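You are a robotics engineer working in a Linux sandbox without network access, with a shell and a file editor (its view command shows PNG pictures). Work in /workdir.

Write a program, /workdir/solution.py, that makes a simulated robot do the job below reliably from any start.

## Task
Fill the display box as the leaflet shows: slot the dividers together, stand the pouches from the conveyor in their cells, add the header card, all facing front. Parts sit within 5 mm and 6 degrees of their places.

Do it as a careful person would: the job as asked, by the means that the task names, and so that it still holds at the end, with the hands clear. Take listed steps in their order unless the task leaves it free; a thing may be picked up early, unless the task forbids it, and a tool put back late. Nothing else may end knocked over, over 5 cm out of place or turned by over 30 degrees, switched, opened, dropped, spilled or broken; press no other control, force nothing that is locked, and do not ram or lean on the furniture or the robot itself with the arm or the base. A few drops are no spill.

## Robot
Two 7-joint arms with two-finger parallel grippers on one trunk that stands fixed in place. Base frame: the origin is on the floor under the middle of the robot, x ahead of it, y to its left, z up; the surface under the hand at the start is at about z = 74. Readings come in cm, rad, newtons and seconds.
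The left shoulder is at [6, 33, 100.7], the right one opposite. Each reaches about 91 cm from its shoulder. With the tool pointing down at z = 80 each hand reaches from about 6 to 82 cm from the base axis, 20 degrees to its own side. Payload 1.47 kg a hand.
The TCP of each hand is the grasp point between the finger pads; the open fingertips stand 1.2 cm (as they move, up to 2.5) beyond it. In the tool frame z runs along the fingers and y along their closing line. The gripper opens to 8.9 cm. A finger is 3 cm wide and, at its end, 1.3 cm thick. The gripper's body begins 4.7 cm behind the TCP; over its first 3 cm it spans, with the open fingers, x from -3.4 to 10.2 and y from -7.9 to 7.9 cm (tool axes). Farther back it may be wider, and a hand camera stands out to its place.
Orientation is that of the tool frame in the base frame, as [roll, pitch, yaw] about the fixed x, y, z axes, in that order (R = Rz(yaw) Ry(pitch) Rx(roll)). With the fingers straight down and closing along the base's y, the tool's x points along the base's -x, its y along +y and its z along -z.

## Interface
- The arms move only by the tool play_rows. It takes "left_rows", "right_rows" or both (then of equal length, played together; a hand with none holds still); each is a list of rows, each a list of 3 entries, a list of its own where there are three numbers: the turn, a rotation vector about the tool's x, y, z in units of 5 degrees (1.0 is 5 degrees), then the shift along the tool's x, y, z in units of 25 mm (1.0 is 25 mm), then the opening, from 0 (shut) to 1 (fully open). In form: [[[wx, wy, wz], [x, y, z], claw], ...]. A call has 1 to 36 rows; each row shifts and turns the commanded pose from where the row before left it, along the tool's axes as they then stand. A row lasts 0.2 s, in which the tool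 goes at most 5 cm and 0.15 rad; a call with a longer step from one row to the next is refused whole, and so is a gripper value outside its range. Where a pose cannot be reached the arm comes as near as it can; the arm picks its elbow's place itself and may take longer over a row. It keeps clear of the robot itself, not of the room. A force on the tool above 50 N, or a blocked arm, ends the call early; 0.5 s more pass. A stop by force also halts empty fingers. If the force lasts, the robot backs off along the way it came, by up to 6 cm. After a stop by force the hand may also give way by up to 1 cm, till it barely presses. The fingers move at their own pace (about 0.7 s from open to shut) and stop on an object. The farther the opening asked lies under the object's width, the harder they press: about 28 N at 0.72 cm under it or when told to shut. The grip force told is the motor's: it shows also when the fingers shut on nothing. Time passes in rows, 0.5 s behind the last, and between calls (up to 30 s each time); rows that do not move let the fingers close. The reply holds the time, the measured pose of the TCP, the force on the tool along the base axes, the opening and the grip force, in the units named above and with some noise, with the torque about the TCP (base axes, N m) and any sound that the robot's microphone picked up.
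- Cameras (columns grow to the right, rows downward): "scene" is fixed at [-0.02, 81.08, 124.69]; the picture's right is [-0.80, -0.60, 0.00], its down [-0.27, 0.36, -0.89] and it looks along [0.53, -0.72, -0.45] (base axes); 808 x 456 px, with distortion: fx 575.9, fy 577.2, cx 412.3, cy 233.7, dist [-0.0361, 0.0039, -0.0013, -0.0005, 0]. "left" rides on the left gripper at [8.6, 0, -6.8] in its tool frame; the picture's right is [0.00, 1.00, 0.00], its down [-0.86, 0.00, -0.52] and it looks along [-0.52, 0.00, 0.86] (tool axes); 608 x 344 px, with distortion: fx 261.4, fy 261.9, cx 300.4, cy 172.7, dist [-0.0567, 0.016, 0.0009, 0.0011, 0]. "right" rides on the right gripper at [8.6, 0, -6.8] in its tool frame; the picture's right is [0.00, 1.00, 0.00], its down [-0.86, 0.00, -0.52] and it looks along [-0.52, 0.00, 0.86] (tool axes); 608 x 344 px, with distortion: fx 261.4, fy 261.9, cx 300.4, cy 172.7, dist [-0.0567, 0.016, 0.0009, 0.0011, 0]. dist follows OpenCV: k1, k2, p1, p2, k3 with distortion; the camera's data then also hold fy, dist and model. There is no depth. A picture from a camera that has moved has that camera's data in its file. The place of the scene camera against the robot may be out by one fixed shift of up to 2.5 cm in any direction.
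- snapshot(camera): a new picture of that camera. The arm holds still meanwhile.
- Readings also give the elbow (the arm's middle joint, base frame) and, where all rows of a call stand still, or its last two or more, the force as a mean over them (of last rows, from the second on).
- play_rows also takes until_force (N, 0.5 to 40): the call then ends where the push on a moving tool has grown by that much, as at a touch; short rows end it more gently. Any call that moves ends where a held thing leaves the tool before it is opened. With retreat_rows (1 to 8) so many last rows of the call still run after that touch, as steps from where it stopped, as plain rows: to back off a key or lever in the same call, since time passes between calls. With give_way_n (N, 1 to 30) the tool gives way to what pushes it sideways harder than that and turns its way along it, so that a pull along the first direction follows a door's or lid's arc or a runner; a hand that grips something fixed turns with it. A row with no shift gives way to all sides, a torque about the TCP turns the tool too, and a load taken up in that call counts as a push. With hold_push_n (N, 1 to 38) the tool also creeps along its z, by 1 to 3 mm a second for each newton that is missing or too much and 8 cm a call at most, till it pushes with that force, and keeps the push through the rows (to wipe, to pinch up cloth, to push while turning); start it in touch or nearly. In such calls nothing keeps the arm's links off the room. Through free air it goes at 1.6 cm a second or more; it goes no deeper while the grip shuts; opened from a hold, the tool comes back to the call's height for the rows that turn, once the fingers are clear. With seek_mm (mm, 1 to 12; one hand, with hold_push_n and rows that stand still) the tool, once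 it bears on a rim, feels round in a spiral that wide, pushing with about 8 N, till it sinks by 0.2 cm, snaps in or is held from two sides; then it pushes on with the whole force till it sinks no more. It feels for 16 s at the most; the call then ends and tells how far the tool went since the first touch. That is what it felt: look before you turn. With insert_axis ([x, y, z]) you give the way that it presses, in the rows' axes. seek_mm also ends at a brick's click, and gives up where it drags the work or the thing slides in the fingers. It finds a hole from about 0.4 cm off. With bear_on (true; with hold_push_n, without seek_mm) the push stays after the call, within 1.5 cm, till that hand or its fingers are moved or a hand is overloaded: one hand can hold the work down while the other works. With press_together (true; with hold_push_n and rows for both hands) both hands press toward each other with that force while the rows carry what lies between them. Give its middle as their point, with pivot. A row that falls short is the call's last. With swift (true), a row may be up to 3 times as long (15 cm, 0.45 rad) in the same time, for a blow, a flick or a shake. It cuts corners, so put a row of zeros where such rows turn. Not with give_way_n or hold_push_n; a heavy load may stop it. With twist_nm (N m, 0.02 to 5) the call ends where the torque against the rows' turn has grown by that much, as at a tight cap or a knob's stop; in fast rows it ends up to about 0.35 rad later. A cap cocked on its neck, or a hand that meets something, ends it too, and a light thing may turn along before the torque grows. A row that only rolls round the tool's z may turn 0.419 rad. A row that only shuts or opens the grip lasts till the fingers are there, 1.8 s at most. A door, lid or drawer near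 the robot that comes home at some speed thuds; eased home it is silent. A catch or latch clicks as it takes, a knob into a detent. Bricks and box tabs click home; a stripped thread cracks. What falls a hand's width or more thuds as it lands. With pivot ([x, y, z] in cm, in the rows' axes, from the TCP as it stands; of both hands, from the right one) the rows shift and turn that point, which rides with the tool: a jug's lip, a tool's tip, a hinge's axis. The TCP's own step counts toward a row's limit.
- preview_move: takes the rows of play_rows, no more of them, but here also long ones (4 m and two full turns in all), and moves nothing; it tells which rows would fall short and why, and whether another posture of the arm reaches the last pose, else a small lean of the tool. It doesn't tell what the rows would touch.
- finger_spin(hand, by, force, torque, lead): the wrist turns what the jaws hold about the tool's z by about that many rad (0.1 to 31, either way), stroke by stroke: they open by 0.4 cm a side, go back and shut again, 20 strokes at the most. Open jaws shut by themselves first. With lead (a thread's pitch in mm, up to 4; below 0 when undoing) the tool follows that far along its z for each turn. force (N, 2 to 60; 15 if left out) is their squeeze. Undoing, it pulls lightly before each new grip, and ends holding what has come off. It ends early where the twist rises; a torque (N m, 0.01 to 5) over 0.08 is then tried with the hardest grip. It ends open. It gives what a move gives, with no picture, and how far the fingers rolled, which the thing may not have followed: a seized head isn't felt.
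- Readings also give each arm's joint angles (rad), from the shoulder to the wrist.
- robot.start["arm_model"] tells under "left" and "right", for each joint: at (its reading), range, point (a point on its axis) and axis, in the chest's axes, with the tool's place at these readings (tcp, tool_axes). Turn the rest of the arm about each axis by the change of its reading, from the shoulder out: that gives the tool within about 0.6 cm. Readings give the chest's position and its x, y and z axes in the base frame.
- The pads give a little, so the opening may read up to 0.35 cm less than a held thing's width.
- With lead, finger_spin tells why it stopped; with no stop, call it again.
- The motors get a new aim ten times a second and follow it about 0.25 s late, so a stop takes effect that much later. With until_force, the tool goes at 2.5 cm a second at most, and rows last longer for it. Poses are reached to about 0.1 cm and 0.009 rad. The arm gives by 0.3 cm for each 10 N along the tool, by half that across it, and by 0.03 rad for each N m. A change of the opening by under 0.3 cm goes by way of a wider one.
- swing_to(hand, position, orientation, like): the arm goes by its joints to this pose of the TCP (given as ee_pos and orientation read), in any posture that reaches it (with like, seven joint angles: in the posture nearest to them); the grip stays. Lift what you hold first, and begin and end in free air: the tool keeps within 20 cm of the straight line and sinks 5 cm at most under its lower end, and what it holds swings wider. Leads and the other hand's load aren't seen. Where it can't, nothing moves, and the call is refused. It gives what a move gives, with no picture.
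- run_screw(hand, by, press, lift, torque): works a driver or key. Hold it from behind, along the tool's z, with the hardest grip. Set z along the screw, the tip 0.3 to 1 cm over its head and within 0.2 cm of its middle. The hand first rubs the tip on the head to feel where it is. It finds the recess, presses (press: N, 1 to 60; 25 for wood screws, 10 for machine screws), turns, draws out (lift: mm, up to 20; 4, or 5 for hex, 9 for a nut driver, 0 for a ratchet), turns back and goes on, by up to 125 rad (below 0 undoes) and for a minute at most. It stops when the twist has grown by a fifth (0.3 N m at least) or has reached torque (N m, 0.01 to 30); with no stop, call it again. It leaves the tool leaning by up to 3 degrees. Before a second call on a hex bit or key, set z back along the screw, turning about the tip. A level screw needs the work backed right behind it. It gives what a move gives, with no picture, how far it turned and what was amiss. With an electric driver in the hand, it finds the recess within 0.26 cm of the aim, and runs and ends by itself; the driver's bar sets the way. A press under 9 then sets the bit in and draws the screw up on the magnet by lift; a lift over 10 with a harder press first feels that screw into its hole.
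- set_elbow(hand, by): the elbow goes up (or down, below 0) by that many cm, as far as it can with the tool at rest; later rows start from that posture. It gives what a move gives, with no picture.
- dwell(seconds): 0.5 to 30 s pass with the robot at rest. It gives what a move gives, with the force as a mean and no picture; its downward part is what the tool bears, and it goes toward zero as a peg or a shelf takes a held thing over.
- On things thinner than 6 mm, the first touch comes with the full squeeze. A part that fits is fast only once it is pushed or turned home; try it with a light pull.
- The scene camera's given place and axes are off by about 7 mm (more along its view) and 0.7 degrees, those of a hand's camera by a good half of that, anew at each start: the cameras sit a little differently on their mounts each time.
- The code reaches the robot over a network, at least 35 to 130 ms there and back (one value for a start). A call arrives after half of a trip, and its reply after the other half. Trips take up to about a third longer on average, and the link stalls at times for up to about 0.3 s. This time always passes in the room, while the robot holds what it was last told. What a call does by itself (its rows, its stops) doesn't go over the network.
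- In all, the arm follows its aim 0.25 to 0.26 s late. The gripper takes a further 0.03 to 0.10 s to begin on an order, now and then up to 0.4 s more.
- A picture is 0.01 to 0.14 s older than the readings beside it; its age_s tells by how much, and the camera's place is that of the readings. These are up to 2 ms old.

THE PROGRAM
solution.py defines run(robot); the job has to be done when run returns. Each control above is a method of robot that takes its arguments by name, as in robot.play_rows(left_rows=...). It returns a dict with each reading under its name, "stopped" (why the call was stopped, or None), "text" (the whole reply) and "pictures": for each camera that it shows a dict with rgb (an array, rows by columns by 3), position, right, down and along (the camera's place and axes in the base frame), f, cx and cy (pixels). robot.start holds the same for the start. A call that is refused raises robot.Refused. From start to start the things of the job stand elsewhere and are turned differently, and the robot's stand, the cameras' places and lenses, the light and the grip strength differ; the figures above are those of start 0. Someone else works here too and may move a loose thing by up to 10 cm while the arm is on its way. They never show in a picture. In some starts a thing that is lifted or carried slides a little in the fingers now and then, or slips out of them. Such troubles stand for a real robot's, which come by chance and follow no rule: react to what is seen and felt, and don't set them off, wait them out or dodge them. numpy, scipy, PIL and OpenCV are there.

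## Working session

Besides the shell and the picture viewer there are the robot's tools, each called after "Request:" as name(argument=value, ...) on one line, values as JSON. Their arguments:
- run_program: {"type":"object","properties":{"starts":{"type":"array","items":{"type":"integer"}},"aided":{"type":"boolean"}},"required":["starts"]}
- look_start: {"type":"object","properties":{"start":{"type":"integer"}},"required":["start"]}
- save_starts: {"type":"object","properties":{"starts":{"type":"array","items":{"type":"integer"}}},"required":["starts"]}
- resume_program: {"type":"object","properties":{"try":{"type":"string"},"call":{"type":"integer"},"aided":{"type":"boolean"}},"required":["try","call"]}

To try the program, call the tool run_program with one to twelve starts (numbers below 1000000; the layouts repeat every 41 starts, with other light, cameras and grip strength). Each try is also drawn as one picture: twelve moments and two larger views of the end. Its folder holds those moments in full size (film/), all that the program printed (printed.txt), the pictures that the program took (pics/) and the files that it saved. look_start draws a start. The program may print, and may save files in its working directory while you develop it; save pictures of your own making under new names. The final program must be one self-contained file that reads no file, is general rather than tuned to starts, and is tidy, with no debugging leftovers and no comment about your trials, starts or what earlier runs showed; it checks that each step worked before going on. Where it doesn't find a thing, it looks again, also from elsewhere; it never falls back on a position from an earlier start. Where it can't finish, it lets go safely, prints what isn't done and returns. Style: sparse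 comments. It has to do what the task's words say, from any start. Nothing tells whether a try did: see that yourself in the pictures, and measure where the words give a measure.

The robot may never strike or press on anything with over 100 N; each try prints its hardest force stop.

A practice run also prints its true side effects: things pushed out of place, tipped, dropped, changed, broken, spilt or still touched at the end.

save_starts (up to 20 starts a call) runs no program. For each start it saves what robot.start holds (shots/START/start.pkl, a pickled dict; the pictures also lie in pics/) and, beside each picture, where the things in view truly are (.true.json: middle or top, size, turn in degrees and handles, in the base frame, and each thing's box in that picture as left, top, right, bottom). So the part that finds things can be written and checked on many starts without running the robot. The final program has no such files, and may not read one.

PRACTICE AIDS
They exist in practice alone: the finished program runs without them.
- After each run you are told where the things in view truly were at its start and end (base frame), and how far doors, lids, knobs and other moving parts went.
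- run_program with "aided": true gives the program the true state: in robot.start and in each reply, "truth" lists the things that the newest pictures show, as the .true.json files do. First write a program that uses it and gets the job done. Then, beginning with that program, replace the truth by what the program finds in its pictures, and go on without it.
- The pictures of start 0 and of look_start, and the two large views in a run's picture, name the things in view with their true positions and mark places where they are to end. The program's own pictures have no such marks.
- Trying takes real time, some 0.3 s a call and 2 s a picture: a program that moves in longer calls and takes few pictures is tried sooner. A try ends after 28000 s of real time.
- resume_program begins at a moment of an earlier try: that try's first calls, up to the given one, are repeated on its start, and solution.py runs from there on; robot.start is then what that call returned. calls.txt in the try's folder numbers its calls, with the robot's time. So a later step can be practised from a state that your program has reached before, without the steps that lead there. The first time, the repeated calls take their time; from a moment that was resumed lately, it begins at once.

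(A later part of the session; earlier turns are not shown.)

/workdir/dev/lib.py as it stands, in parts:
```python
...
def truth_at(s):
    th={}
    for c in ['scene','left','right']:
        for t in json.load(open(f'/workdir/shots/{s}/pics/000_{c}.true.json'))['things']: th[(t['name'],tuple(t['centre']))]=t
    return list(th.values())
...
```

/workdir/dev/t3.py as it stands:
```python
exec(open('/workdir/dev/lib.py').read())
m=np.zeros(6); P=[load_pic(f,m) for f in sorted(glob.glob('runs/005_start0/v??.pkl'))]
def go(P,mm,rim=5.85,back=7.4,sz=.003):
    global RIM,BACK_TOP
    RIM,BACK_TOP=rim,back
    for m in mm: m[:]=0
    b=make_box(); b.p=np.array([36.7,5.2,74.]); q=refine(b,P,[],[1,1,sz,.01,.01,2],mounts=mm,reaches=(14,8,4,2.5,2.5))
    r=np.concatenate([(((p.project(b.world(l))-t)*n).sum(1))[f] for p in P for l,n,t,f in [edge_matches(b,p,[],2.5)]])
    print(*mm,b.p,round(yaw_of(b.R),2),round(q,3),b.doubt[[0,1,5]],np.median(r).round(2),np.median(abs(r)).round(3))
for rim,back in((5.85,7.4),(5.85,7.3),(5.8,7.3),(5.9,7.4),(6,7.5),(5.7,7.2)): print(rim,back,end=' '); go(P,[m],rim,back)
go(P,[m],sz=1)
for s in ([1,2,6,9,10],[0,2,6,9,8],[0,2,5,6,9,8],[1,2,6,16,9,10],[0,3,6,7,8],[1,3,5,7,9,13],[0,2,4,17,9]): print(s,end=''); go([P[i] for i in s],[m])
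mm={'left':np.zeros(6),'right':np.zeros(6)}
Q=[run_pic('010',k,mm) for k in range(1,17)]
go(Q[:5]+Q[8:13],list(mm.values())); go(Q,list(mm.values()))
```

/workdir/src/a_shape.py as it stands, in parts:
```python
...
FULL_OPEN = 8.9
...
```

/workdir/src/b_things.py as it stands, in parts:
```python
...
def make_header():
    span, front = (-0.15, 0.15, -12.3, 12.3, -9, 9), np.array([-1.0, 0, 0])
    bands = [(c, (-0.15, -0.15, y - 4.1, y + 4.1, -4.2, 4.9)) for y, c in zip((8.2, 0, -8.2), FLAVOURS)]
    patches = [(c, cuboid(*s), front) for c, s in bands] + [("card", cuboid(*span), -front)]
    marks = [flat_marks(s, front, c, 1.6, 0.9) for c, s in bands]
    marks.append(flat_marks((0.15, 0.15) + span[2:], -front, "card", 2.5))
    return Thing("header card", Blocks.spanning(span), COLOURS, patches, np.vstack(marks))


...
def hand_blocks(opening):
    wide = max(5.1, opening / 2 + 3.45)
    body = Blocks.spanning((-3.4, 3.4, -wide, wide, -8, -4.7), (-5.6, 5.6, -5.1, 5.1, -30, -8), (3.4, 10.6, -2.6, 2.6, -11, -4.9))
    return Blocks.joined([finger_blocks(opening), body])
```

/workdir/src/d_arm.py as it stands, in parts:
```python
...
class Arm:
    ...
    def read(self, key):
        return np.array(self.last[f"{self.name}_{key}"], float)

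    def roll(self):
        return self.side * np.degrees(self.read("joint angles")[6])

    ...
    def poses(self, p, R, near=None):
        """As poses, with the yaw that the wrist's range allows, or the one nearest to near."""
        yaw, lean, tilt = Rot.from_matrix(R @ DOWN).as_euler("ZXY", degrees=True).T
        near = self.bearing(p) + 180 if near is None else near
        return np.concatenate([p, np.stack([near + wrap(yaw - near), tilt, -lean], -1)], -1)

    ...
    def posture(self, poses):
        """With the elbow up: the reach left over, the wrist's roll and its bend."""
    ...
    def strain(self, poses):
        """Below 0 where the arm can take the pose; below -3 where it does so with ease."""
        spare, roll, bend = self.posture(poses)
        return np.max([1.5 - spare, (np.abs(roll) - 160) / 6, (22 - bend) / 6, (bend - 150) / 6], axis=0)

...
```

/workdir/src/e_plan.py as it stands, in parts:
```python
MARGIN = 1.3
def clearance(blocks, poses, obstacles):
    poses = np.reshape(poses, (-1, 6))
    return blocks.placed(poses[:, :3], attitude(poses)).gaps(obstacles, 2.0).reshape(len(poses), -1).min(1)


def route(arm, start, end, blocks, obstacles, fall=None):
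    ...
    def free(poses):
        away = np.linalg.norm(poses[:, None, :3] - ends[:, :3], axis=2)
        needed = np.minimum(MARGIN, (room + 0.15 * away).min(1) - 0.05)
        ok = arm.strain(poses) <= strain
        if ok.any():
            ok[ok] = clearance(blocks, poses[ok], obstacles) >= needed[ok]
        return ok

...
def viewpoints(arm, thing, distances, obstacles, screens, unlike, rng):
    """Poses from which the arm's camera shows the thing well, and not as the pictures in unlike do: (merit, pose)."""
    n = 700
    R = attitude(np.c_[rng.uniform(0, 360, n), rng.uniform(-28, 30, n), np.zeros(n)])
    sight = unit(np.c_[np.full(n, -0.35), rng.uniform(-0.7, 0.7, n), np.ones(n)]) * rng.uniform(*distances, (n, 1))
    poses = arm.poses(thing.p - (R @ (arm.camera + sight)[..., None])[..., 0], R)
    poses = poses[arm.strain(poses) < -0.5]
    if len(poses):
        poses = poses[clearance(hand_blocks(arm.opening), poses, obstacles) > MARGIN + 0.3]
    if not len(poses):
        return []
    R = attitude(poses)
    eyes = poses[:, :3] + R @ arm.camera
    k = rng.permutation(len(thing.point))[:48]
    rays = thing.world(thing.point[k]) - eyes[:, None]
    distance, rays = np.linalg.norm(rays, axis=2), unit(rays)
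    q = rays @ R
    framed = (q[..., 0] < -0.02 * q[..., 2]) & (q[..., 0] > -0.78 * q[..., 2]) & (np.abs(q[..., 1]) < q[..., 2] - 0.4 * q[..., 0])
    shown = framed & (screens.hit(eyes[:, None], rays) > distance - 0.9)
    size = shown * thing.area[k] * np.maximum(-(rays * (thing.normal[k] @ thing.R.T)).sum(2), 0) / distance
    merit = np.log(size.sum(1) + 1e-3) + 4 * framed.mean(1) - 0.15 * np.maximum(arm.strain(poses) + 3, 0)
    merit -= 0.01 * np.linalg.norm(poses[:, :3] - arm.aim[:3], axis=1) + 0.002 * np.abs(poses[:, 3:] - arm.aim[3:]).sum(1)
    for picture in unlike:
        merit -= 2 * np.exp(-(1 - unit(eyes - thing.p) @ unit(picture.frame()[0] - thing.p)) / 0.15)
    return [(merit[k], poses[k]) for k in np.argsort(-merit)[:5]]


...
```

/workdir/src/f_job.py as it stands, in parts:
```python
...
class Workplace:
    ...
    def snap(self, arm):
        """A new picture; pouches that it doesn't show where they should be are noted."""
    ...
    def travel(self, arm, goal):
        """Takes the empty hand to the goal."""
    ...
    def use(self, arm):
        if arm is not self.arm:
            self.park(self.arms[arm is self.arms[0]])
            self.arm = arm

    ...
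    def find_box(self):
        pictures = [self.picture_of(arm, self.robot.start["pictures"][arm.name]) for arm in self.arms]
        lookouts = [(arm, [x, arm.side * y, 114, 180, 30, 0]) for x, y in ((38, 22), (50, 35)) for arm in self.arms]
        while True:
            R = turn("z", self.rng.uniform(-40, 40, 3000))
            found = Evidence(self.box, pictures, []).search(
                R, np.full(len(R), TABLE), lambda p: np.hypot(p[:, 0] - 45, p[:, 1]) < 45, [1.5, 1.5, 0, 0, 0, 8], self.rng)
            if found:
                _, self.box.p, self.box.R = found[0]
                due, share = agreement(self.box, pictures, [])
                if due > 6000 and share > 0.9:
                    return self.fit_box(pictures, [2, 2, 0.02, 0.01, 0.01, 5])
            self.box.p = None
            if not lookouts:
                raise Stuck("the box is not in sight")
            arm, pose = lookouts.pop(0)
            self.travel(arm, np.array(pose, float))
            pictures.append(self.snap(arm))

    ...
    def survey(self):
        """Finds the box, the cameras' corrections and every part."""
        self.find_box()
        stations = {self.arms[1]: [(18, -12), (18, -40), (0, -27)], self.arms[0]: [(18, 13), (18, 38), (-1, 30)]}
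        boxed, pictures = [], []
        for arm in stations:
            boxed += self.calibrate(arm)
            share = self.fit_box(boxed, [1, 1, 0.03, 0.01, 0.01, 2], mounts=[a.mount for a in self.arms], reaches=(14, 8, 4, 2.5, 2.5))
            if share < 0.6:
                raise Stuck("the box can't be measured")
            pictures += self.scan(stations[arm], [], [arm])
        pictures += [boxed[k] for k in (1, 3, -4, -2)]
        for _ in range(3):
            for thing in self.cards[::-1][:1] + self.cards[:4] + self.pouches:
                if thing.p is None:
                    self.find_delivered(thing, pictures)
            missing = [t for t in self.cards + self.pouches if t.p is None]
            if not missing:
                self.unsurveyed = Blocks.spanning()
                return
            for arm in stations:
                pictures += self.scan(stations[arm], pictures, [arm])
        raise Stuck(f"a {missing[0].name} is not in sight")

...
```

```bash
cd /workdir && cat src/g_job.py dev/hook.py dev/lib.py dev/show.py
```

```text
class Job(Workplace):
    def assign(self):
        """Gives each part its place in the box's frame, and the order of the leaflet."""
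        def across(thing):
            return self.box.local(thing.p)

        longs, shorts = (sorted(self.cards[k:k + 2], key=lambda t: across(t)[0]) for k in (0, 2))
        for k, sign in enumerate((1, -1)):
            longs[k].place = np.array([sign * ROW_PITCH / 2, 0, FLOOR + 2.75]), EYE3
            shorts[k].place = np.array([0, sign * COLUMN_PITCH / 2, FLOOR + 2.75]), turn("z", 90)
        rows = [[], [], []]
        for column, flavour in enumerate(FLAVOURS):
            same = sorted((t for t in self.pouches if flavour in t.colours), key=lambda t: -across(t)[1])
            for row, pouch in enumerate(same):
                pouch.place = np.array([(1 - row) * ROW_PITCH, (1 - column) * COLUMN_PITCH, FLOOR + 5.5]), EYE3
                rows[row].append(pouch)
        header = self.cards[4]
        header.place = np.array([BACK_FACE - 0.25, 0, FLOOR + 9]), EYE3
        return longs + shorts + [t for row in rows for t in sorted(row, key=lambda t: abs(across(t)[1]))] + [header]

    def goals(self, thing):
        """The part's place in the base frame; a divider may go either way round."""
        p, R = self.box.world(thing.place[0]), self.box.R @ thing.place[1]
        return [(p, R), (p, R @ turn("z", 180))] if "divider" in thing.kind else [(p, R)]

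    def in_place(self, thing, within):
        return any(np.linalg.norm(thing.p - p) < within and angle_between(thing.R, R) < 11 * within for p, R in self.goals(thing))

    def plan(self, thing, grasps, goals, drop):
        """The easiest (arm, grasp, goal, opening to come with, opening to go with); drop is the last way down."""
        fixed = Blocks.joined(t.solid() for t in self.others(thing))
        options = []
        for arm, grasp, goal in itertools.product(self.arms, grasps, range(len(goals))):
            take, put = grasp.pose(arm, thing.p, thing.R), grasp.pose(arm, *goals[goal])
            strain = arm.strain(np.array([take, backed(take, 4), raised(take, 3), put, raised(put, drop + 2)]))
            if strain.max() < 0 and max(attitude(take)[2, 2], attitude(put)[2, 2]) < -0.45:
                cost = grasp.cost + 0.5 * np.maximum(strain + 3, 0).sum() + 0.003 * np.abs(take - put)[3:].sum()
                options.append((cost + 0.5 * (arm is not self.arm), arm, grasp, goal, take, put))
        for _, arm, grasp, goal, take, put in sorted(options, key=lambda option: option[0]):
            fits = [[w for w in grasp.openings if clearance(hand_blocks(w), [backed(pose, d) for d in (0, 2, 4)], fixed).min() > 0.2]
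                    for pose in (take, put)]
            if fits[0] and fits[1]:
                return arm, grasp, goal, fits[0][0], max(fits[1][-1], min(fits[1][0], grasp.width + 1.9))
        return None

    def take(self, thing, pictures, arm, grasp, opening):
        """Comes up to the part, looks once more and grips it."""
        self.use(arm)
        arm.opening = opening
        planned = grasp.pose(arm, thing.p, thing.R)
        if not self.travel(arm, backed(planned, 4)):
            return False
        upright = thing.R[2, 2] > 0.995
        slack = ANYHOW if not upright else STANDING * 0.4 if thing.kind == "pouch" else RACKED
        before, close = (thing.p, thing.R), self.snap(arm)
        if thing in self.strayed or not self.confirm(thing, pictures + [close], slack):
            thing.p, thing.R = before
            return False
        pose = grasp.pose(arm, thing.p, thing.R)
        if np.abs(pose - planned)[:3].max() > 1.2 or not arm.move(backed(pose, 3), pose, step=0.6, until_force=5):
            arm.move(backed(arm.aim, 3))
            return False
        arm.settle(pose, 0.12)
        width = arm.grip(0)
        if not grasp.width * 0.35 < width < grasp.width + 0.9:
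            self.let_go(arm, opening)
            return False
        p, R = arm.frame()
        offset = (thing.p - p) @ R
        shift = offset + grasp.p @ grasp.R
        arm.load, self.hold = thing, (offset - [0, shift[1], 0], grasp.R.T)
        return True

    def let_go(self, arm, opening):
        arm.load = None
        arm.grip(opening)
        arm.move(backed(arm.aim, 4.5), step=1.5)

    def follow_load(self, arm):
        p, R = arm.frame()
        arm.load.p, arm.load.R = p + R @ self.hold[0], R @ self.hold[1]

    def holding_at(self, arm, p, R):
        """The tool's pose that has its load at this pose."""
        tool = R @ self.hold[1].T
        return arm.poses(p - tool @ self.hold[0], tool)

    def carry(self, arm, goal):
        """Lifts the load clear and takes it to the goal, low over what is beneath."""
        def fall(p):
            x, y, z = np.moveaxis(self.box.local(p - tool_above), -1, 0)
            return np.maximum(z - np.where((x > 13) | ((np.abs(x) < 8) & (np.abs(y) < 13)), BELT_TOP, 0), 0)

        thing = arm.load
        self.follow_load(arm)
        tool_above = arm.frame()[0] - [*thing.p[:2], thing.world(thing.hull)[:, 2].min()]
        load, obstacles = thing.blocks.placed(*self.hold), self.obstacles(arm, thing)
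        lifts = np.array([raised(arm.aim, h) for h in np.arange(1.5, 12, 0.5)])
        room = np.minimum(clearance(load, lifts, obstacles), MARGIN) - 0.1 * np.arange(len(lifts)) / 2
        lifted = lifts[room.argmax()]
        corners = route(arm, lifted, goal, Blocks.joined([hand_blocks(float(arm.read("width"))), load]), obstacles, fall)
        return corners is not None and arm.move(lifted, step=1) and arm.move(*corners, step=2.5)

    def lower(self, arm, seat, steps, force):
        """Down to the seat by way of these offsets, steering as it goes. Gives the height at which it was stopped."""
        for offset in steps:
            step = 0.15 if offset[2] < 0.5 else 0.5
            if not arm.move(seat + np.r_[self.box.R @ offset, 0, 0, 0], step=step, until_force=force):
                break
        return arm.measured()[2] - seat[2]

    def entry(self, thing):
        """The way into the place, as offsets in the box's frame, and the force that ends it."""
        if thing.kind == "pouch":
            return [(0, 0, z) for z in (7, 5.8, 3.5, 1.3, -0.6)], 3
        if thing.kind == "header card":
            return [(-0.5, 0, 8.6), (-0.5, 0, 7.2), (-0.4, 0, 6.3), (0.25, 0, 6.1), (0.22, 0, 4), (0.05, 0, 1.5), (0, 0, -0.5)], 8
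        return [(0, 0, z) for z in (7, 6.2, 5.4, 4.6, 3.8, 1.2, -0.5)], 10

    def insert(self, arm, goal):
        """Lowers the load into its place; where it catches on the way in, tries a little to the side."""
        thing = arm.load
        steps, force = self.entry(thing)
        for attempt, nudge in enumerate([(0, 0), (0, 0), (0, 0.15), (0, -0.15), (0.15, 0), (-0.15, 0), (0, 0.3), (0, -0.3)]):
            if attempt < 2:
                self.follow_load(arm)
                picture = self.snap(arm)
                self.fit_box([picture], [0.04, 0.04, 0.002, 0.002, 0.002, 0.1], reaches=(3, 2.5))
                if thing.kind == "pouch":
                    refine(thing, [picture], self.others(thing), [0.04, 0.2, 0.15, 1.0, 0.7, 0.7], pivot=4.6 * UP)
                    p, R = arm.frame()
                    self.hold = (thing.p - p) @ R, R.T @ thing.R
            p, R = self.goals(thing)[goal]
            seat = self.holding_at(arm, p + R @ [*nudge, 0], R)
            hover = seat + np.r_[self.box.R @ steps[0], 0, 0, 0]
            arm.settle(hover)
            height = self.lower(arm, seat, steps[1:], force)
            if arm.has_lost():
                return False
            if height < 1.5:
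                return True
            arm.move(np.r_[arm.aim[:2], hover[2], arm.aim[3:]], hover, step=1)
        return False

    def press_home(self, arm, thing, goal):
        """Presses on a divider's top edge with shut fingers; true if the edge is as low as it should be."""
        p, R = self.goals(thing)[goal]
        touch = np.r_[p + (thing.half[2] + finger_tip(0)) * UP, arm.aim[3], 0, 0]
        arm.opening = 0
        arm.move(raised(touch, 2.5), raised(touch, 1.6))
        height = self.lower(arm, touch, [(0, 0, 0.6), (0, 0, -0.8)], 8)
        arm.move(raised(touch, 3), step=1.5)
        return abs(height) < 0.3

    def fit(self, thing):
        """Gets one part into its place, whatever it takes on the way."""
        for attempt in range(8):
            pictures = self.locate(thing)
            if attempt and self.in_place(thing, 0.33 + 0.03 * attempt):
                return
            while self.strayed:
                self.locate(self.strayed[0])
            plan = self.plan(thing, list(top_pinches(thing)), self.goals(thing), self.entry(thing)[0][0][2])
            if plan is None:
                raise Stuck(f"a {thing.name} can't be reached")
            arm, grasp, goal, coming, going = plan
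            if not self.take(thing, pictures, arm, grasp, coming):
                continue
            p, R = self.goals(thing)[goal]
            hover = self.holding_at(arm, p + self.box.R @ self.entry(thing)[0][0], R)
            seated = self.carry(arm, hover) and self.insert(arm, goal)
            self.follow_load(arm)
            if not seated:
                raise Stuck(f"a {thing.name} was lost")
            self.let_go(arm, going)
            thing.p, thing.R = self.goals(thing)[goal]
            if "divider" in thing.kind:
                if self.press_home(arm, thing, goal):
                    return
                raise Stuck(f"a {thing.name} is not home")
        raise Stuck(f"a {thing.name} won't go into its place")

    def run(self):
        self.survey()
        for thing in self.assign():
            self.fit(thing)
            thing.done = True
        self.park(self.arm)


def run(robot):
    job = Job(robot)
    try:
        job.run()
    except Stuck as trouble:
        print("Stopped:", trouble)


# ---- development logging ----
import pickle, time as _time, traceback
np.set_printoptions(precision=2, suppress=True, linewidth=200)
class _Spy:
    def __init__(s, robot):
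        s.r = robot; s.start = robot.start; s.Refused = robot.Refused; s.truth = []; s.t = 0; s.n = 0; s.np = 0; s.hooks = []
        s.note(robot.start)
    def note(s, r):
        s.truth = r.get('truth', s.truth); s.t = r.get('time', s.t)
    def __getattr__(s, k):
        def f(**kw):
            r = getattr(s.r, k)(**kw); s.n += 1; s.note(r)
            ex = [x for x in r['text'].split('\n') if x.startswith('heard')]
            if ex: _log('HEARD', ex)
            if k == 'snapshot':
                c = kw['camera']; shot = dict(r['pictures'][c]); rgb = shot.pop('rgb'); s.np += 1
                j = _S['job']; a = j.arms[c == 'right']
                cv2.imwrite(f'p{s.np:03d}.png', rgb[:, :, ::-1])
                pickle.dump(dict(shot=shot, truth=r.get('truth'), hand=c, mount=a.mount.copy(), frame=a.frame(), width=float(a.read('width')), call=s.n,
                                 other=j.arms[c == 'left'].solid().__dict__, things=[(t.name, t.p, t.R) for t in [j.box] + j.cards + j.pouches]), open(f'p{s.np:03d}.pkl', 'wb'))
            if k == 'set_elbow': _log('elbow', kw, r[kw['hand'] + '_elbow'])
            return r
        return f
_S = {}
def _log(*a):
    r = _S['robot']; print(f'{r.t:6.1f} c{r.n} p{r.np}', *a)
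_NAMES = {'long divider': 'long', 'short divider': 'short', 'header card': 'header', 'pouch': 'mini pouch', 'box': 'display box'}
def _true(t):
    c = [u for u in _S['robot'].truth if _NAMES[t.kind] in u['name']]
    if t.p is None or not c: return None
    p = t.p + ([.4, 0, 3.7] if t.kind == 'box' else 0)
    return min(c, key=lambda u: np.linalg.norm(p - u['centre'])), p
def _cmp(t):
    if t.p is None: return f'{t.name} None'
    yaw = np.degrees(np.arctan2(t.R[1, 1], t.R[0, 1])) - 180; tilt = np.degrees(np.arccos(np.clip(t.R[2, 2], -1, 1)))
    b = _S['job'].box
    s = f'{t.name} at {b.local(t.p).round(1) if t is not b else t.p} y{wrap(yaw):.0f} t{tilt:.0f}'
    r = _true(t)
    if r: u, p = r; s += f" ERR {p - u['centre']} dy{wrap(yaw - u['yaw']):.0f} T{u['tilt']}"
    return s
def _wrap(cls, name, after):
    f = getattr(cls, name)
    def g(self, *a, **k):
        t0 = _time.process_time(); r = f(self, *a, **k); s = after(self, r, *a, **k)
        if s is not None: _log(name, s, f'[{_time.process_time() - t0:.1f}s]')
        return r
    setattr(cls, name, g)
def _play(a, r, poses, **k):
    j = np.degrees(a.read('joint angles')); sp, ro, be = a.posture(a.aim)
    if not r and not ('until_force' in k and a.last['stopped']) or abs(a.roll() - ro) > 25:
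        return f"{a.name} {'ok' if r else 'FAIL'} {a.last['stopped']} want {poses[-1]} off {a.measured() - poses[-1]} spare {sp:.1f} roll {a.roll():.0f}/{ro:.0f} bend {j[5]:.0f}/{be:.0f}"
_wrap(Arm, 'play', _play)
_wrap(Workplace, 'fit_box', lambda j, r, P, s, **k: f"{r:.2f} {_cmp(j.box)} yaw {np.degrees(np.arctan2(j.box.R[1,0],j.box.R[0,0])):.2f}" + (f" {j.arms[0].mount} {j.arms[1].mount} doubt {j.box.doubt}" if 'mounts' in k else '') if len(P) > 1 else None)
_wrap(Workplace, 'find_delivered', lambda j, r, t, P: _cmp(t))
_wrap(Workplace, 'confirm', lambda j, r, t, P, *a: None if r else f'NO {_cmp(t)} {np.round(agreement(t, P, j.others(t)), 2)}')
_wrap(Workplace, 'locate', lambda j, r, t: f'{_cmp(t)} doubt {t.doubt}')
_wrap(Workplace, 'travel', lambda j, r, a, g: None if r else f'NO {a.name} {a.aim} -> {g}')
_wrap(Workplace, 'look', lambda j, r, t, *a: None if r else f'NO {t.name}')
_wrap(Job, 'plan', lambda j, r, t, *a: r and f'{r[0].name} {r[1].pose(r[0], t.p, t.R)} open {r[3:]}')
_wrap(Job, 'take', lambda j, r, t, P, a, *x: f"{r} {_cmp(t)} w{a.read('width')} {[t.name for t in j.strayed]}")
def _held(j, a):
    j.follow_load(a); return f"{_cmp(a.load)} w{a.read('width')}"
_wrap(Job, 'carry', lambda j, r, a, g: f'{r} {_held(j, a)}')
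_wrap(Job, 'lower', lambda j, r, a, *x: f"{r:.2f} F{a.read('wrist_force')} " + (_held(j, a) if a.load else ''))
_Job_init = Job.__init__
def _init(self, robot):
    _S['job'] = self; _Job_init(self, robot)
Job.__init__ = _init
_run = run
def run(robot):
    _S['robot'] = _Spy(robot)
    try:
        _run(_S['robot'])
    except Exception:
        traceback.print_exc(file=__import__('sys').stdout)
    _log('END cpu', round(_time.process_time()))
    print(' ' * 2500)
import os
os.environ['OMP_NUM_THREADS']='1'; os.environ['OPENBLAS_NUM_THREADS']='1'
import pickle,glob,json,time,sys
exec(''.join(open(f).read()+'\n\n' for f in sorted(glob.glob('/workdir/src/[a-z]_*.py'))))
np.set_printoptions(precision=2,suppress=True,linewidth=170)
def tool_of(shot):
    A=np.array([shot['right'],shot['down'],shot['along']]).T
    C=np.array([[0,1,0],[-.857,0,-.515],[-.515,0,.857]]).T
    R=A@C.T; return np.array(shot['position'])-R@[8.6,0,-6.8],R
def pic_of(shot,mount,opening=8.9):
    p=Picture(shot,mount,finger_blocks(opening).placed(*tool_of(shot))); p.rgb=shot['rgb']; return p
def load_pic(f,mount,opening=8.9): return pic_of(list(pickle.load(open(f,'rb'))['pictures'].values())[0],mount,opening)
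def truth_at(s):
    th={}
    for c in ['scene','left','right']:
        for t in json.load(open(f'/workdir/shots/{s}/pics/000_{c}.true.json'))['things']: th[(t['name'],tuple(t['centre']))]=t
    return list(th.values())
def yaw_of(R): return np.degrees(np.arctan2(R[1,0],R[0,0]))
def draw(pic,things,others=(),scale=2):
    im=cv2.resize(np.clip(pic.image[:,:,::-1],0,255).astype(np.uint8),None,fx=scale,fy=scale,interpolation=cv2.INTER_CUBIC)
    for t in things:
        if t.p is None: continue
        l,n,tg,f=edge_matches(t,pic,[o for o in others if o is not t and o.p is not None],2.5)
        for u,ok in zip(pic.project(t.world(l)),f): cv2.circle(im,tuple(((u+.5)*scale).astype(int).tolist()),1,(0,255,0) if ok else (255,0,255),-1)
    return im
def world_of(d):
    W=[make_box()]+[make_divider(k) for k in ("long divider","short divider") for _ in range(2)]+[make_header()]+[make_pouch(f) for f in FLAVOURS for _ in range(3)]
    for t,(n,p,R) in zip(W,d['things']): t.p,t.R=p,R
    F=make_fixtures()
    for f in F: f.p,f.R=W[0].p,W[0].R
    return W,F
def run_pic(run,k,mount=None):
    run=glob.glob(f'/workdir/runs/{run}*')[0]; d=pickle.load(open(f'{run}/p{k:03d}.pkl','rb'))
    shot=dict(d['shot'],rgb=cv2.imread(f'{run}/p{k:03d}.png')[:,:,::-1].copy())
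    p=Picture(shot,d['mount'] if mount is None else mount[d['hand']],Blocks.joined([finger_blocks(d['width']).placed(*d['frame']),Blocks(**d['other'])])); p.d=d
    return p
# show.py run scale cols k[:later] ...   overlays the believed poses (as of picture 'later', default the next one)
exec(open('/workdir/dev/lib.py').read())
run,sc,cols=sys.argv[1],float(sys.argv[2]),int(sys.argv[3]); ims=[]
for a in sys.argv[4:]:
    k,*l=map(int,a.split(':')); 
    try: d=run_pic(run,l[0] if l else k+1).d
    except Exception: d=run_pic(run,k).d
    p=run_pic(run,k); 
    if d['hand']==p.d['hand']: p.mount=d['mount']
    W,F=world_of(d); im=draw(p,W,W+F,sc); cv2.putText(im,a,(4,16),0,.6,(0,255,255),2); ims.append(im)
ims+=[ims[0]*0]*(-len(ims)%cols)
cv2.imwrite('/tmp/m.png',np.vstack([np.hstack(ims[i:i+cols]) for i in range(0,len(ims),cols)]))
```

```bash
cd /workdir && cat runs/010_start0/printed.txt | cut -c1-260 | grep -v '^ *$' | head -90; ls runs; cat dev/aided2.py | head -130
```

```text
   0.0 c0 p0 fit_box 0.50 box at [36.58  5.   74.01] y-89 t0 ERR [-0.42 -0.    0.01] dy1 T0 yaw 0.52 [0.1s]
  20.2 c11 p5 fit_box 0.99 box at [36.95  5.01 74.08] y-90 t0 ERR [-0.05  0.01  0.08] dy0 T0 yaw 0.09 [0. 0. 0. 0. 0. 0.] [-0.62  0.07  0.73  0.11  0.01 -0.11] doubt [0.   0.01 0.03 0.01 0.01 0.04] [0.2s]
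  29.5 c18 p8 play right ok None want [ 36. -56. 110. 150.   0.   0.] off [ 0.35  0.03  0.05 -0.02 -0.   -0.32] spare 19.3 roll -25/7 bend 96/85 [0.0s]
  40.0 c23 p10 play left ok None want [ 34.95   5.    97.08 180.09  22.     0.  ] off [ 0.16 -0.01  0.04  0.17  0.   -0.08] spare 32.4 roll 39/64 bend 45/47 [0.0s]
  41.4 c25 p11 elbow {'hand': 'left', 'by': 30} [-0.47, 36.17, 129.32]
  46.8 c29 p13 fit_box 0.99 box at [36.94  5.05 74.15] y-90 t0 ERR [-0.06  0.05  0.15] dy0 T0 yaw 0.00 [-0.31  0.5  -0.02 -0.02  0.29  0.52] [-0.53  0.11  0.77  0.18 -0.2  -0.13] doubt [0.   0.01 0.02 0.01 0.01 0.03] [0.5s]
  54.1 c35 p16 find_delivered header card at [ 6.1 30.5 10.1] y-90 t2 ERR [0.1  0.07 0.41] dy-0 T3 [2.0s]
  54.1 c35 p16 find_delivered long divider at [-5.5 30.6  3.6] y-90 t0 ERR [-0.03  0.11  0.23] dy-0 T0 [2.1s]
  54.1 c35 p16 find_delivered long divider at [ 0.  30.7  3.5] y-90 t0 ERR [-0.04  0.2   0.18] dy-0 T0 [2.1s]
  54.1 c35 p16 find_delivered short divider at [  3.  -27.    3.5] y-90 t1 ERR [-0.04  0.04  0.08] dy0 T0 [2.6s]
  54.1 c35 p16 find_delivered short divider at [ -3.  -27.    3.6] y-90 t0 ERR [-0.08  0.01  0.13] dy0 T0 [3.2s]
  54.1 c35 p16 find_delivered teal pouch at [16.7 -1.4 11.5] y40 t0 ERR [-0.09  0.06  0.12] dy1 T0 [2.5s]
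  54.1 c35 p16 find_delivered teal pouch at [17.7 29.7 11.5] y-89 t0 ERR [-0.06  0.13  0.14] dy1 T0 [2.3s]
  54.1 c35 p16 find_delivered teal pouch at [ 17.7 -22.6  11.5] y-88 t0 ERR [-0.18 -0.03  0.14] dy-1 T0 [2.2s]
  54.1 c35 p16 find_delivered yellow pouch at [ 17.9 -11.5  11.4] y-97 t0 ERR [-0.11  0.01  0.09] dy0 T0 [2.2s]
  54.1 c35 p16 find_delivered yellow pouch at [ 17.8 -34.1  11.5] y-89 t0 ERR [-0.19  0.03  0.13] dy-2 T0 [2.1s]
  54.1 c35 p16 find_delivered yellow pouch at [18.  39.4 11.5] y-106 t0 ERR [-0.1   0.14  0.14] dy0 T0 [2.3s]
  54.1 c35 p16 find_delivered red pouch at [17.8 17.5 11.4] y-81 t0 ERR [-0.07  0.09  0.06] dy1 T0 [2.3s]
  54.1 c35 p16 find_delivered red pouch at [17.8  7.7 11.4] y-89 t0 ERR [-0.17  0.01  0.1 ] dy-2 T0 [2.6s]
  54.1 c35 p16 find_delivered red pouch at [ 16.5 -50.4  11.5] y-109 t0 ERR [-0.14  0.05  0.15] dy0 T0 [2.4s]
  87.5 c36 p16 play left FAIL None want [ 26.85  34.95  89.95 338.36 -26.82   0.  ] off [ 0.26  0.15  1.07 -7.41  3.44 -0.35] spare 51.9 roll 119/135 bend 68/70 [0.0s]
  88.4 c37 p16 elbow {'hand': 'left', 'by': 30} [-18.97, 20.21, 110.19]
  89.3 c38 p16 play left FAIL None want [ 26.85  34.95  89.95 338.36 -26.82   0.  ] off [ 0.25  0.14  1.09 -7.59  3.38 -0.19] spare 51.9 roll 119/135 bend 68/70 [0.0s]
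  90.1 c39 p16 elbow {'hand': 'left', 'by': 30} [-18.97, 20.21, 110.19]
  91.0 c40 p16 play left FAIL None want [ 26.85  34.95  89.95 338.36 -26.82   0.  ] off [ 0.25  0.14  1.09 -7.59  3.38 -0.19] spare 51.9 roll 119/135 bend 68/70 [0.0s]
  91.0 c40 p16 travel NO left [ 27.1   35.09  91.04 330.77 -23.43  -0.19] -> [ 26.85  34.95  89.95 338.36 -26.82  -0.  ] [0.3s]
  91.8 c41 p16 elbow {'hand': 'left', 'by': 30} [-18.97, 20.21, 110.19]
  92.9 c43 p17 locate long divider at [-5.5 30.5  3.5] y-90 t0 ERR [-0.1   0.04  0.19] dy0 T0 doubt [0.03 0.04 0.04 0.27 0.59 0.19] [0.9s]
  92.9 c43 p17 plan left [31.4  35.4  80.92 90.08 -5.11 -0.07] open (2.0, 2.0) [0.1s]
 101.1 c44 p17 play left ok None want [30.09 35.71 88.06 90.08 -5.11 -0.07] off [ 0.05  0.06  0.11  0.05 -0.16 -0.25] spare 44.3 roll -63/-90 bend 66/56 [0.0s]
 102.0 c45 p17 play left ok None want [31.41 35.05 84.91 90.08 -5.11 -0.07] off [-0.1   0.17 -0.01  0.14 -0.22 -0.02] spare 45.0 roll -61/-87 bend 56/46 [0.0s]
 104.6 c47 p18 play left ok None want [31.46 35.43 80.82 90.04 -5.06  0.15] off [ 0.09 -0.16 -0.02  0.15  0.24  0.17] spare 46.4 roll -60/-86 bend 44/34 [0.0s]
 105.3 c48 p18 play left ok None want [31.46 35.43 80.82 90.04 -5.06  0.15] off [ 0.07  0.   -0.04  0.21  0.24  0.17] spare 46.4 roll -60/-87 bend 44/34 [0.0s]
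 106.3 c49 p18 play left ok None want [31.5  35.43 80.8  90.16 -4.91  0.25] off [ 0.05 -0.01 -0.01  0.06 -0.3  -0.27] spare 46.3 roll -60/-86 bend 44/34 [0.0s]
 106.3 c49 p18 take True long divider at [-5.5 30.5  3.4] y-90 t0 ERR [-0.03  0.06 -0.01] dy0 T0 w0.3 [] [0.3s]
 110.0 c50 p18 play left ok None want [31.53 35.42 83.79 90.2  -5.09  0.09] off [-0.06  0.07  0.04 -0.4  -0.01  0.12] spare 45.4 roll -62/-88 bend 53/43 [0.0s]
 114.5 c51 p18 carry True long divider at [ 2.3 -0.1 10.1] y-90 t0 ERR [0.04 0.02 0.05] dy0 T0 w0.3 [2.5s]
 126.0 c61 p19 lower -0.06 F[1.1 1.3 0.9] long divider at [ 2.4 -0.   3. ] y-90 t0 ERR [0.03 0.03 0.09] dy0 T0 w0.27 [0.0s]
 133.7 c66 p19 lower -0.19 F[-0.3  0.2  0. ]  [0.0s]
 138.7 c68 p19 play left ok None want [ 34.31  25.64  89.79   9.45 -27.96   0.  ] off [-0.06  0.07 -0.06 -0.3  -0.11  0.08] spare 50.3 roll -111/-141 bend 46/34 [0.0s]
 138.7 c69 p20 locate long divider at [-0.2 30.5  3.5] y-90 t0 ERR [-0.33  0.06  0.13] dy-0 T0 doubt [0.04 0.02 0.04 0.18 0.52 0.17] [0.6s]
 138.7 c69 p20 plan left [36.67 35.31 80.92 89.89 -9.76  0.04] open (2.0, 2.0) [0.2s]
 140.1 c70 p20 elbow {'hand': 'left', 'by': 30} [-11.18, 43.86, 122.31]
 149.0 c75 p21 take True long divider at [ 0.  30.5  3.2] y-90 t2 ERR [-0.07  0.06 -0.24] dy0 T1 w0.27 [] [0.3s]
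 149.0 c75 p21 carry False long divider at [ 0.1 30.5  3.2] y-90 t1 ERR [-0.05  0.06 -0.24] dy0 T1 w0.27 [5.1s]
Stopped: a long divider was lost
 149.0 c75 p21 END cpu 49
004_start0
005_start0
006_start0
007_start0
008_start0
008_start1
008_start2
008_start3
009_start10
009_start11
009_start4
009_start5
009_start6
009_start7
009_start8
009_start9
010_start0

def reach(arm,P):
    R=attitude(*P[3:]); z=R[:,2]; base=P[:3]-24.7*z; d=arm.shoulder-base
    u=d-z*(d@z); u/=np.linalg.norm(u)
    roll=np.degrees(np.arctan2(np.cross(-u,R[:,0])@-z,-u@R[:,0]))
    flat=P[3]-180-np.degrees(np.arctan2(P[1]-arm.shoulder[1],P[0]-arm.shoulder[0]))
    return 64.9-np.linalg.norm(d-7.6*u), flat+wrap(roll-flat)

def run(robot):
    L,R=Arm(robot,'left'),Arm(robot,'right')
    A={'left':L,'right':R}
    st={'truth':robot.start['truth'],'held':None}
    def things(n): return [t for t in st['truth'] if n in t['name']]
    def mv(a,tag,*g,**k):
        if st['held']=='lost' : return False
        ok=a.move(*g,**k); st['truth']=a.last['truth']; log(a,tag,ok)
        if st['held'] and (a.read('width')<0.1 or a.read('gripper_force')<5):
            t=a.last['time']-st['t0']; a.last=robot.dwell(seconds=1.5); st['truth']=a.last['truth']
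            print('SLIP',st['held'],tag,'after %.1f s'%t,np.round(a.measured(),1).tolist(),[ (u['centre'],u['yaw'],u['tilt']) for u in things(st['held']) if u not in st['before']])
            st['held']='lost'
        return ok
    def log(a,tag,ok=True):
        s=''
        if st['held']:
            p,Rt=a.frame(); c=[t for t in things(st['held'])]
            if c:
                t=min(c,key=lambda t:np.linalg.norm(np.array(t['centre'])-p-Rt[:,2]*5))
                s=f"rel {np.round(Rt.T@(np.array(t['centre'])-p),1).tolist()} at {t['centre']} yaw {t['yaw']} tilt {t['tilt']}"
        l=a.last;n=a.name
        extra=[x for x in l['text'].split('\n') if not x.startswith(('left','right','chest','time','stopped'))]
        print(f"{l['time']:6.1f} {n[0]} {tag:6s}",np.round(a.measured(),1).tolist(),'w',l[n+'_width'],l[n+'_gripper_force'],'J7 %.0f/%.0f m %.1f'%(np.degrees(l[n+'_joint angles'][6]),reach(a,a.aim)[1],reach(a,a.aim)[0]),s,'' if ok else ('STOP '+str(l['stopped'])[:150]),extra or '')
    def settle(a,g):
        for i in range(2):
            e=a.measured()-g
            if np.abs(e[:3]).max()>0.1: a.move(a.aim-0.8*e)
    def sink(a,g,zs,f=12):
        g=g.copy(); z0=g[2]
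        if st['held']=='lost': return
        for z in zs:
            e=a.measured()-g; t=a.aim-0.6*e; t[2]=z0+z; g[2]=z0+z
            ok=a.move(t,step=0.5,until_force=f)
            if not ok: break
        st['truth']=a.last['truth']; log(a,'sunk',ok); print('        sunk by',round(z0-a.measured()[2],2),'of',-zs[-1])
    def park(a):
        s=1 if a is L else -1
        m=a.aim.copy(); m[2]=max(m[2],106); m[0]=min(m[0],50)
        a.move(m,pose([38,s*55,110],180+s*30))
    def grip(a,w,name):
        a.grip(w); st['truth']=a.last['truth']; st['held']=name; log(a,'grip'); st['t0']=a.last['time']; st['before']=st['truth']
    b=things('display box')[0]['centre']; X,Y=b[0]-0.42,b[1]
    park(R)
    for k,(x,gx) in enumerate([(X-5.5,X+2.35),(X,X-2.35)]):
        L.claw=2/8.9
        mv(L,'over',pose([x,Y+30.5,106],90),pose([x,Y+30.5,83],90))
        g=pose([x,Y+30.5,80.8],90); mv(L,'down',g,step=1,until_force=5); settle(L,g)
        grip(L,0,'long')
        mv(L,'up',pose([x,Y+30.5,88.5],90),step=1.5)
        g=pose([gx,Y,87.2],90)
        mv(L,'carry',pose([x,Y+5,88.5],90),pose([gx,Y,88.5],90),g,step=2.5)
        sink(L,g,[-.3,-1,-1.8,-2.6,-7.3])
        grip(L,2.0,None)
        mv(L,'up',L.aim*[1,1,0,1,1,1]+[0,0,100,0,0,0])
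    park(L)
    for k,(x,gy) in enumerate([(X-3,Y+3.95),(X+3,Y-3.95)]):
        R.claw=2/8.9
        mv(R,'over',pose([x,Y-27,100],270),pose([x,Y-27,83],270))
        g=pose([x,Y-27,80.8],270); mv(R,'down',g,step=1,until_force=5); settle(R,g)
        grip(R,0,'short')
        mv(R,'up',pose([x,Y-27,88.5],270),step=1.5)
        g=pose([X,gy,87.2],360)
        mv(R,'carry',pose([X,Y-16,88.5],360),pose([X,gy,88.5],360),g,step=2.5)
        sink(R,g,[-.3,-1,-1.8,-2.6,-7.3])
        grip(R,2.0,None)
        mv(R,'up',R.aim*[1,1,0,1,1,1]+[0,0,100,0,0,0])
    cur=R
    col=[1,0,2,2,0,1,0,1,2]
    P=sorted(things('mini pouch'),key=lambda t:-t['centre'][1])
    print('pouches',[(t['centre'],t['yaw']) for t in P])
    for i in ([2,1,0,3,4,5,6,7,8] if len(P)==9 else []):
        t=min(things('mini pouch'),key=lambda t:np.linalg.norm(np.array(t['centre'])-P[i]['centre']))
        cell=np.array([X+4.7-4.7*(i//3),Y+7.9-7.9*col[i],85.3])
        for attempt in range(3):
            top=np.array(t['centre'])+[0,0,5.5]; dy=wrap(t['yaw']+90); best=None
            for a in (L,R):
                for end in (90,270):
                    for d in (dy,dy-360,dy+360):
                        for tilt in range(-30,31,5):
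                            def at(p,yaw): return pose(p+[0,0,-1.6+0.02*abs(tilt)]-2.5*attitude(yaw,tilt)[:,2],yaw,tilt)
                            ps=[at(top,end+d),at(top+[0,0,2],end+d),at(top+[-4,0,7],end+d),at(cell+[0,0,12.5],end)]
                            r=np.array([reach(a,p) for p in ps])
                            c=abs(tilt)*0.1+abs(d)*.003+3*max(0,4-r[:,0].min())+0.3*max(0,abs(r[:,1]).max()-150)
                            if best is None or c<best[0]: best=(c,a,ps,end,r,tilt)
            c,a,ps,end,r,tilt=best; print('plan',i,a.name,round(c,1),end,tilt,r.round(1).T.tolist())
            if a is not cur: park(cur); cur=a
            a.claw=3.5/8.9
            up=lambda p,h:p+[0,0,h,0,0,0]
            m=ps[2].copy(); m[2]=100
            mv(a,'over',up(a.aim,100-a.aim[2]) if a.aim[2]<100 else a.aim,m,up(ps[0],3.5))
            t2=min([u for u in things('mini pouch')],key=lambda u:np.linalg.norm(np.array(u['centre'])-t['centre']))
            if t2['centre']==t['centre']: break
            print('MOVED',t,t2); t=t2
        mv(a,'down',ps[0],step=1,until_force=5); settle(a,ps[0])
        grip(a,0,'pouch')
        mv(a,'up',ps[1],step=1)
        m=ps[1].copy()
        if top[1]>Y+13: m[1]=Y+13; m[0]-=2; m[2]+=2; mv(a,'side',m,step=2.5)
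        m=m+[-5,0,4,0,0,0]; mv(a,'out',m,step=2.5)
        g=up(ps[3],-5)
        mv(a,'carry',ps[3],step=2.5); mv(a,'hover',g,step=2.5)
        sink(a,g,[-.5,-1.5,-8],5)
        grip(a,2.2,None)
        mv(a,'up',up(a.aim,max(0,96-a.aim[2])))
    if cur is R: park(R)
    L.claw=3/8.9
    h=things('header')[0]['centre']; x=h[0]+0.35
    mv(L,'over',pose([x,Y+30.5,104],90))
    g=pose([x,Y+30.5,92.3],90); mv(L,'down',g,step=1,until_force=5); settle(L,g)
    grip(L,0,'header')
    mv(L,'up',pose([x,Y+30.5,104.5],90),step=1.5)
    g=pose([X+7.35,Y,100],90)
    mv(L,'carry',pose([X+7.35,Y+30.5,104.5],90),pose([X+7.35,Y,104.5],90),g,step=2.5)
    sink(L,g,[-.3,-1,-2,-3,-8.5])
    grip(L,2.0,None)
    mv(L,'up',L.aim*[1,1,0,1,1,1]+[0,0,104,0,0,0]); park(L)
    print('\n'*1+' '*2500)
```

View /workdir/start0/pics/000_scene.png

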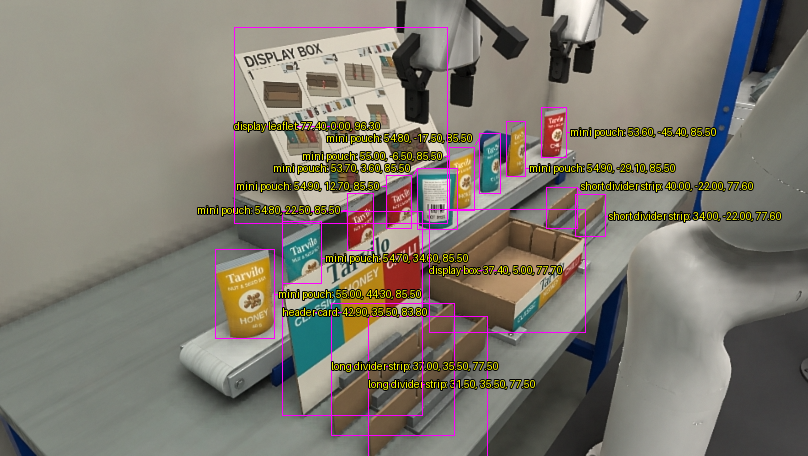

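```bash
cd /workdir && grep -H SLIP runs/00[89]*/printed.txt | cut -c1-230; python3 - <<'P'
exec(open('/workdir/dev/lib.py').read())
print({tuple(sorted({(t['name'][:6],t['centre'][2]) for t in truth_at(s)})) for s in range(41)})
P
tail -5 runs/010_start0/calls.txt; ls runs/010_start0 | head -20
```

```text
runs/009_start10/printed.txt:SLIP pouch up after 1.0 s [71.5, 31.8, 93.8, 177.1, 0.0, -0.1] [([71.5, 31.6, 85.5], -3.0, 0)]
runs/009_start4/printed.txt:SLIP pouch up after 1.0 s [65.1, 38.4, 93.7, 88.9, 0.2, -0.3] [([65.1, 38.5, 85.5], -91.0, 0)]
runs/009_start4/printed.txt:SLIP pouch up after 1.0 s [65.5, 47.2, 93.7, 79.8, 0.3, -0.1] [([65.5, 47.1, 85.5], -100.0, 0)]
runs/009_start4/printed.txt:SLIP pouch carry after 5.2 s [50.9, -15.6, 98.2, 101.6, 0.1, -0.2] [([55.0, -23.9, 79.5], -72.0, 0)]
runs/009_start6/printed.txt:SLIP pouch out after 2.2 s [63.9, -7.5, 98.2, 150.5, 15.1, 0.1] [([55.5, -2.4, 75.2], 85.0, 99)]
runs/009_start7/printed.txt:SLIP short up after 2.1 s [40.1, -17.1, 88.4, 270.1, 0.1, 0.2] [([39.9, -16.9, 77.6], -90.0, 4)]
{(('displa', 77.7), ('header', 83.8), ('long d', 77.5), ('mini p', 85.5), ('short ', 77.6)), (('displa', 77.7), ('displa', 96.3), ('header', 83.8), ('long d', 77.5), ('mini p', 85.5), ('short ', 77.6)), (('displa', 77.7), ('header', 83.8), ('long d', 77.5), ('mini p', 85.5), ('nut po', 92.8), ('short ', 77.6))}
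71 144.4 s play_rows
72 144.4 s snapshot
73 147.2 s play_rows
74 147.9 s play_rows
75 149.0 s play_rows
calls.txt
film
film.png
p001.pkl
p001.png
p002.pkl
p002.png
p003.pkl
p003.png
p004.pkl
p004.png
p005.pkl
p005.png
p006.pkl
p006.png
p007.pkl
p007.png
p008.pkl
p008.png
p009.pkl
```

```bash
cd /workdir && python3 - <<'P'
exec(open('/workdir/dev/lib.py').read())
for s in range(41):
    for t in truth_at(s):
        if t['name'].startswith('nut'): print(s,t)
P
for r in runs/008*; do echo $r; grep -n " w 0.0 " $r/printed.txt | head -4 | cut -c1-200; done
```

```text
11 {'name': 'nut pouch', 'centre': [28.8, -102.5, 92.8], 'size': [21.0, 14.0, 5.7], 'yaw': -87.0, 'tilt': 0, 'foot_top_z': [90.0, 95.7], 'box': [-5, 68, 5, 111]}
runs/008_start0
142: 325.4 r out    [48.6, -45.3, 98.0, 71.1, 0.1, 0.2] w 0.0 22.9 J7 95/-93 m 22.1 rel [0.1, 10.8, 21.6] at [38.4, -42.0, 76.4] yaw -112.0 tilt 88  
143: 326.4 r carry  [48.2, -44.2, 98.1, 71.5, 0.1, 0.1] w 0.0 22.6 J7 96/-94 m 22.7 rel [2.0, 10.8, 22.9] at [37.4, -42.8, 75.2] yaw -118.0 tilt 99 STOP stopped in row 2 (right hand): the held thing l
144: 330.5 r hover  [32.4, -3.1, 93.7, 89.8, 0.2, -0.1] w 0.0 22.7 J7 136/-139 m 28.0 rel [-0.2, -4.6, 13.8] at [37.0, -2.9, 79.9] yaw -90.0 tilt 0  
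145: 337.5 r sunk   [32.3, -2.9, 85.8, 90.0, -0.0, -0.1] w 0.0 22.9 J7 138/-139 m 31.1 rel [-0.0, -4.7, 5.9] at [37.0, -2.9, 79.9] yaw -90.0 tilt 0  
runs/008_start1
94: 228.2 l out    [57.4, 13.5, 96.3, 90.9, 0.1, 0.1] w 0.0 22.6 J7 -68/-68 m 13.4 rel [-0.1, -2.4, 10.8] at [59.8, 13.6, 85.5] yaw -88.0 tilt 0 STOP stopped in row 3 (left hand): the held thing left 
95: 230.5 l carry  [41.9, 23.0, 98.3, 89.9, 0.1, -0.1] w 0.0 22.6 J7 -75/-74 m 27.5 rel [0.0, -4.8, 18.4] at [46.7, 22.9, 79.9] yaw -90.0 tilt 0  
96: 231.5 l hover  [41.8, 23.1, 93.2, 89.9, 0.0, -0.5] w 0.0 22.9 J7 -75/-74 m 30.3 rel [0.2, -5.0, 13.2] at [46.7, 22.9, 79.9] yaw -90.0 tilt 0  
97: 238.7 l sunk   [42.0, 22.9, 85.4, 90.0, -0.3, -0.1] w 0.0 22.8 J7 -74/-74 m 33.5 rel [0.0, -4.7, 5.5] at [46.7, 22.9, 79.9] yaw -90.0 tilt 0  
runs/008_start2
runs/008_start3
22:  73.2 r up     [48.8, -12.0, 87.6, 270.3, 0.1, -0.1] w 0.0 22.5 J7 -63/64 m 23.2 rel [-0.0, 0.1, 10.0] at [49.0, -12.0, 77.6] yaw -90.0 tilt 0 STOP stopped in row 6 (right hand): the held thing le
23:  78.0 r carry  [51.8, 19.0, 87.2, 359.9, 0.0, 0.1] w 0.0 22.9 J7 -124/132 m 2.1 rel [2.8, -30.9, 9.7] at [49.0, -12.0, 77.6] yaw -90.0 tilt 0  
24:  87.1 r sunk   [52.0, 19.0, 79.7, 360.3, 0.0, 0.1] w 0.0 23.2 J7 -123/132 m 2.9 rel [-2.8, -31.0, 2.2] at [55.0, -12.0, 77.6] yaw -90.0 tilt 0  
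```

```bash
cd /workdir && python3 - <<'P'
import re
def sub(f,a,b,n=1):
    s=open(f).read(); assert a in s,(f,a); open(f,'w').write(s.replace(a,b) if n==0 else s.replace(a,b,n))
sub('src/f_job.py','[2, 2, 0.02, 0.01, 0.01, 5]','[2, 2, 0.003, 0.003, 0.003, 5]')
sub('src/f_job.py','[1, 1, 0.03, 0.01, 0.01, 2]','[1, 1, 0.003, 0.003, 0.003, 2]')
sub('src/e_plan.py','room + 0.15 * away','room + 0.04 * away')
sub('src/d_arm.py','np.max([1.5 - spare, (np.abs(roll) - 160) / 6, (22 - bend) / 6, (bend - 150) / 6], axis=0)',
    'np.max([1.5 - spare, spare - 49.5, (np.abs(roll) - 160) / 6, (15 - bend) / 4, (bend - 150) / 6], axis=0)')
sub('src/e_plan.py','poses = poses[arm.strain(poses) < -0.5]','poses = poses[(arm.strain(poses) < -0.5) & (arm.posture(poses)[0] < 40)]')
sub('src/e_plan.py','clearance(hand_blocks(arm.opening), poses, obstacles) > MARGIN + 0.3','clearance(hand_blocks(FULL_OPEN), poses, obstacles) > MARGIN + 0.3')
sub('src/b_things.py','y - 4.1, y + 4.1, -4.2, 4.9','y - 4.1, y + 4.1, -3.7, 5.15')
sub('src/f_job.py','''            self.use(arm)
            if self.travel(arm, pose):
                return [self.snap(arm)]''','''            self.use(arm)
            arm.opening = FULL_OPEN
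            if self.travel(arm, pose):
                return [self.snap(arm)]''')
sub('dev/hook.py'," or abs(a.roll() - ro) > 25:"," or (abs(a.roll() - ro) > 25 and abs(a.roll()) > 140):")
P
grep -n "header" dev/t4.py dev/t3.py dev/fitdims.py | head; cat dev/t4.py
```

```text
exec(open('/workdir/dev/lib.py').read())
mm={'left':np.array([-.27,.35,.15,-.2,.23,.51]),'right':np.array([-.51,.04,.92,.1,-.26,-.11])}
Q=[run_pic('010',k,mm) for k in (12,14,15,16,17,18,20,21)]
W,F=world_of(Q[4].d)
for t in W: t.p[2]-=.15
W[0].p[2]=74
h=W[5]; oth=[t for t in W+F if t is not h]
for lo,hi,w in[(-4.2,4.9,12.3),(-4.2,5.2,12.3),(-4,5.2,12.3),(-3.9,5.2,12.3),(-3.9,5.3,12.3),(-3.8,5.2,12.3),(-4,5.1,12.3),(-3.9,5.1,12.3)]:
    h.patches=[(c,cuboid(-.15,-.15,y-w/3,y+w/3,lo,hi),np.array([-1.,0,0])) for y,c in zip((2*w/3,0,-2*w/3),FLAVOURS)]
    h.p[2]=83.8; q=refine(h,Q,oth,[.5,.5,.2,.3,3,2])
    r=np.concatenate([(((p.project(h.world(l))-t)*n).sum(1))[f] for p in Q for l,n,t,f in [edge_matches(h,p,oth,2.5)]])
    print(lo,hi,h.p,round(q,2),np.median(r).round(2),np.median(abs(r)).round(3),h.R[:,2])
for t in W[1:3]:
    oth=[u for u in W+F if u is not t]; t.p[2]=77.55
    for QQ in (Q[:6],Q[4:6],Q[6:8]): q=refine(t,QQ,oth,[.6,.6,.2,.3,3,2]); print(t.p,t.R[:,2],q,t.doubt)
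```

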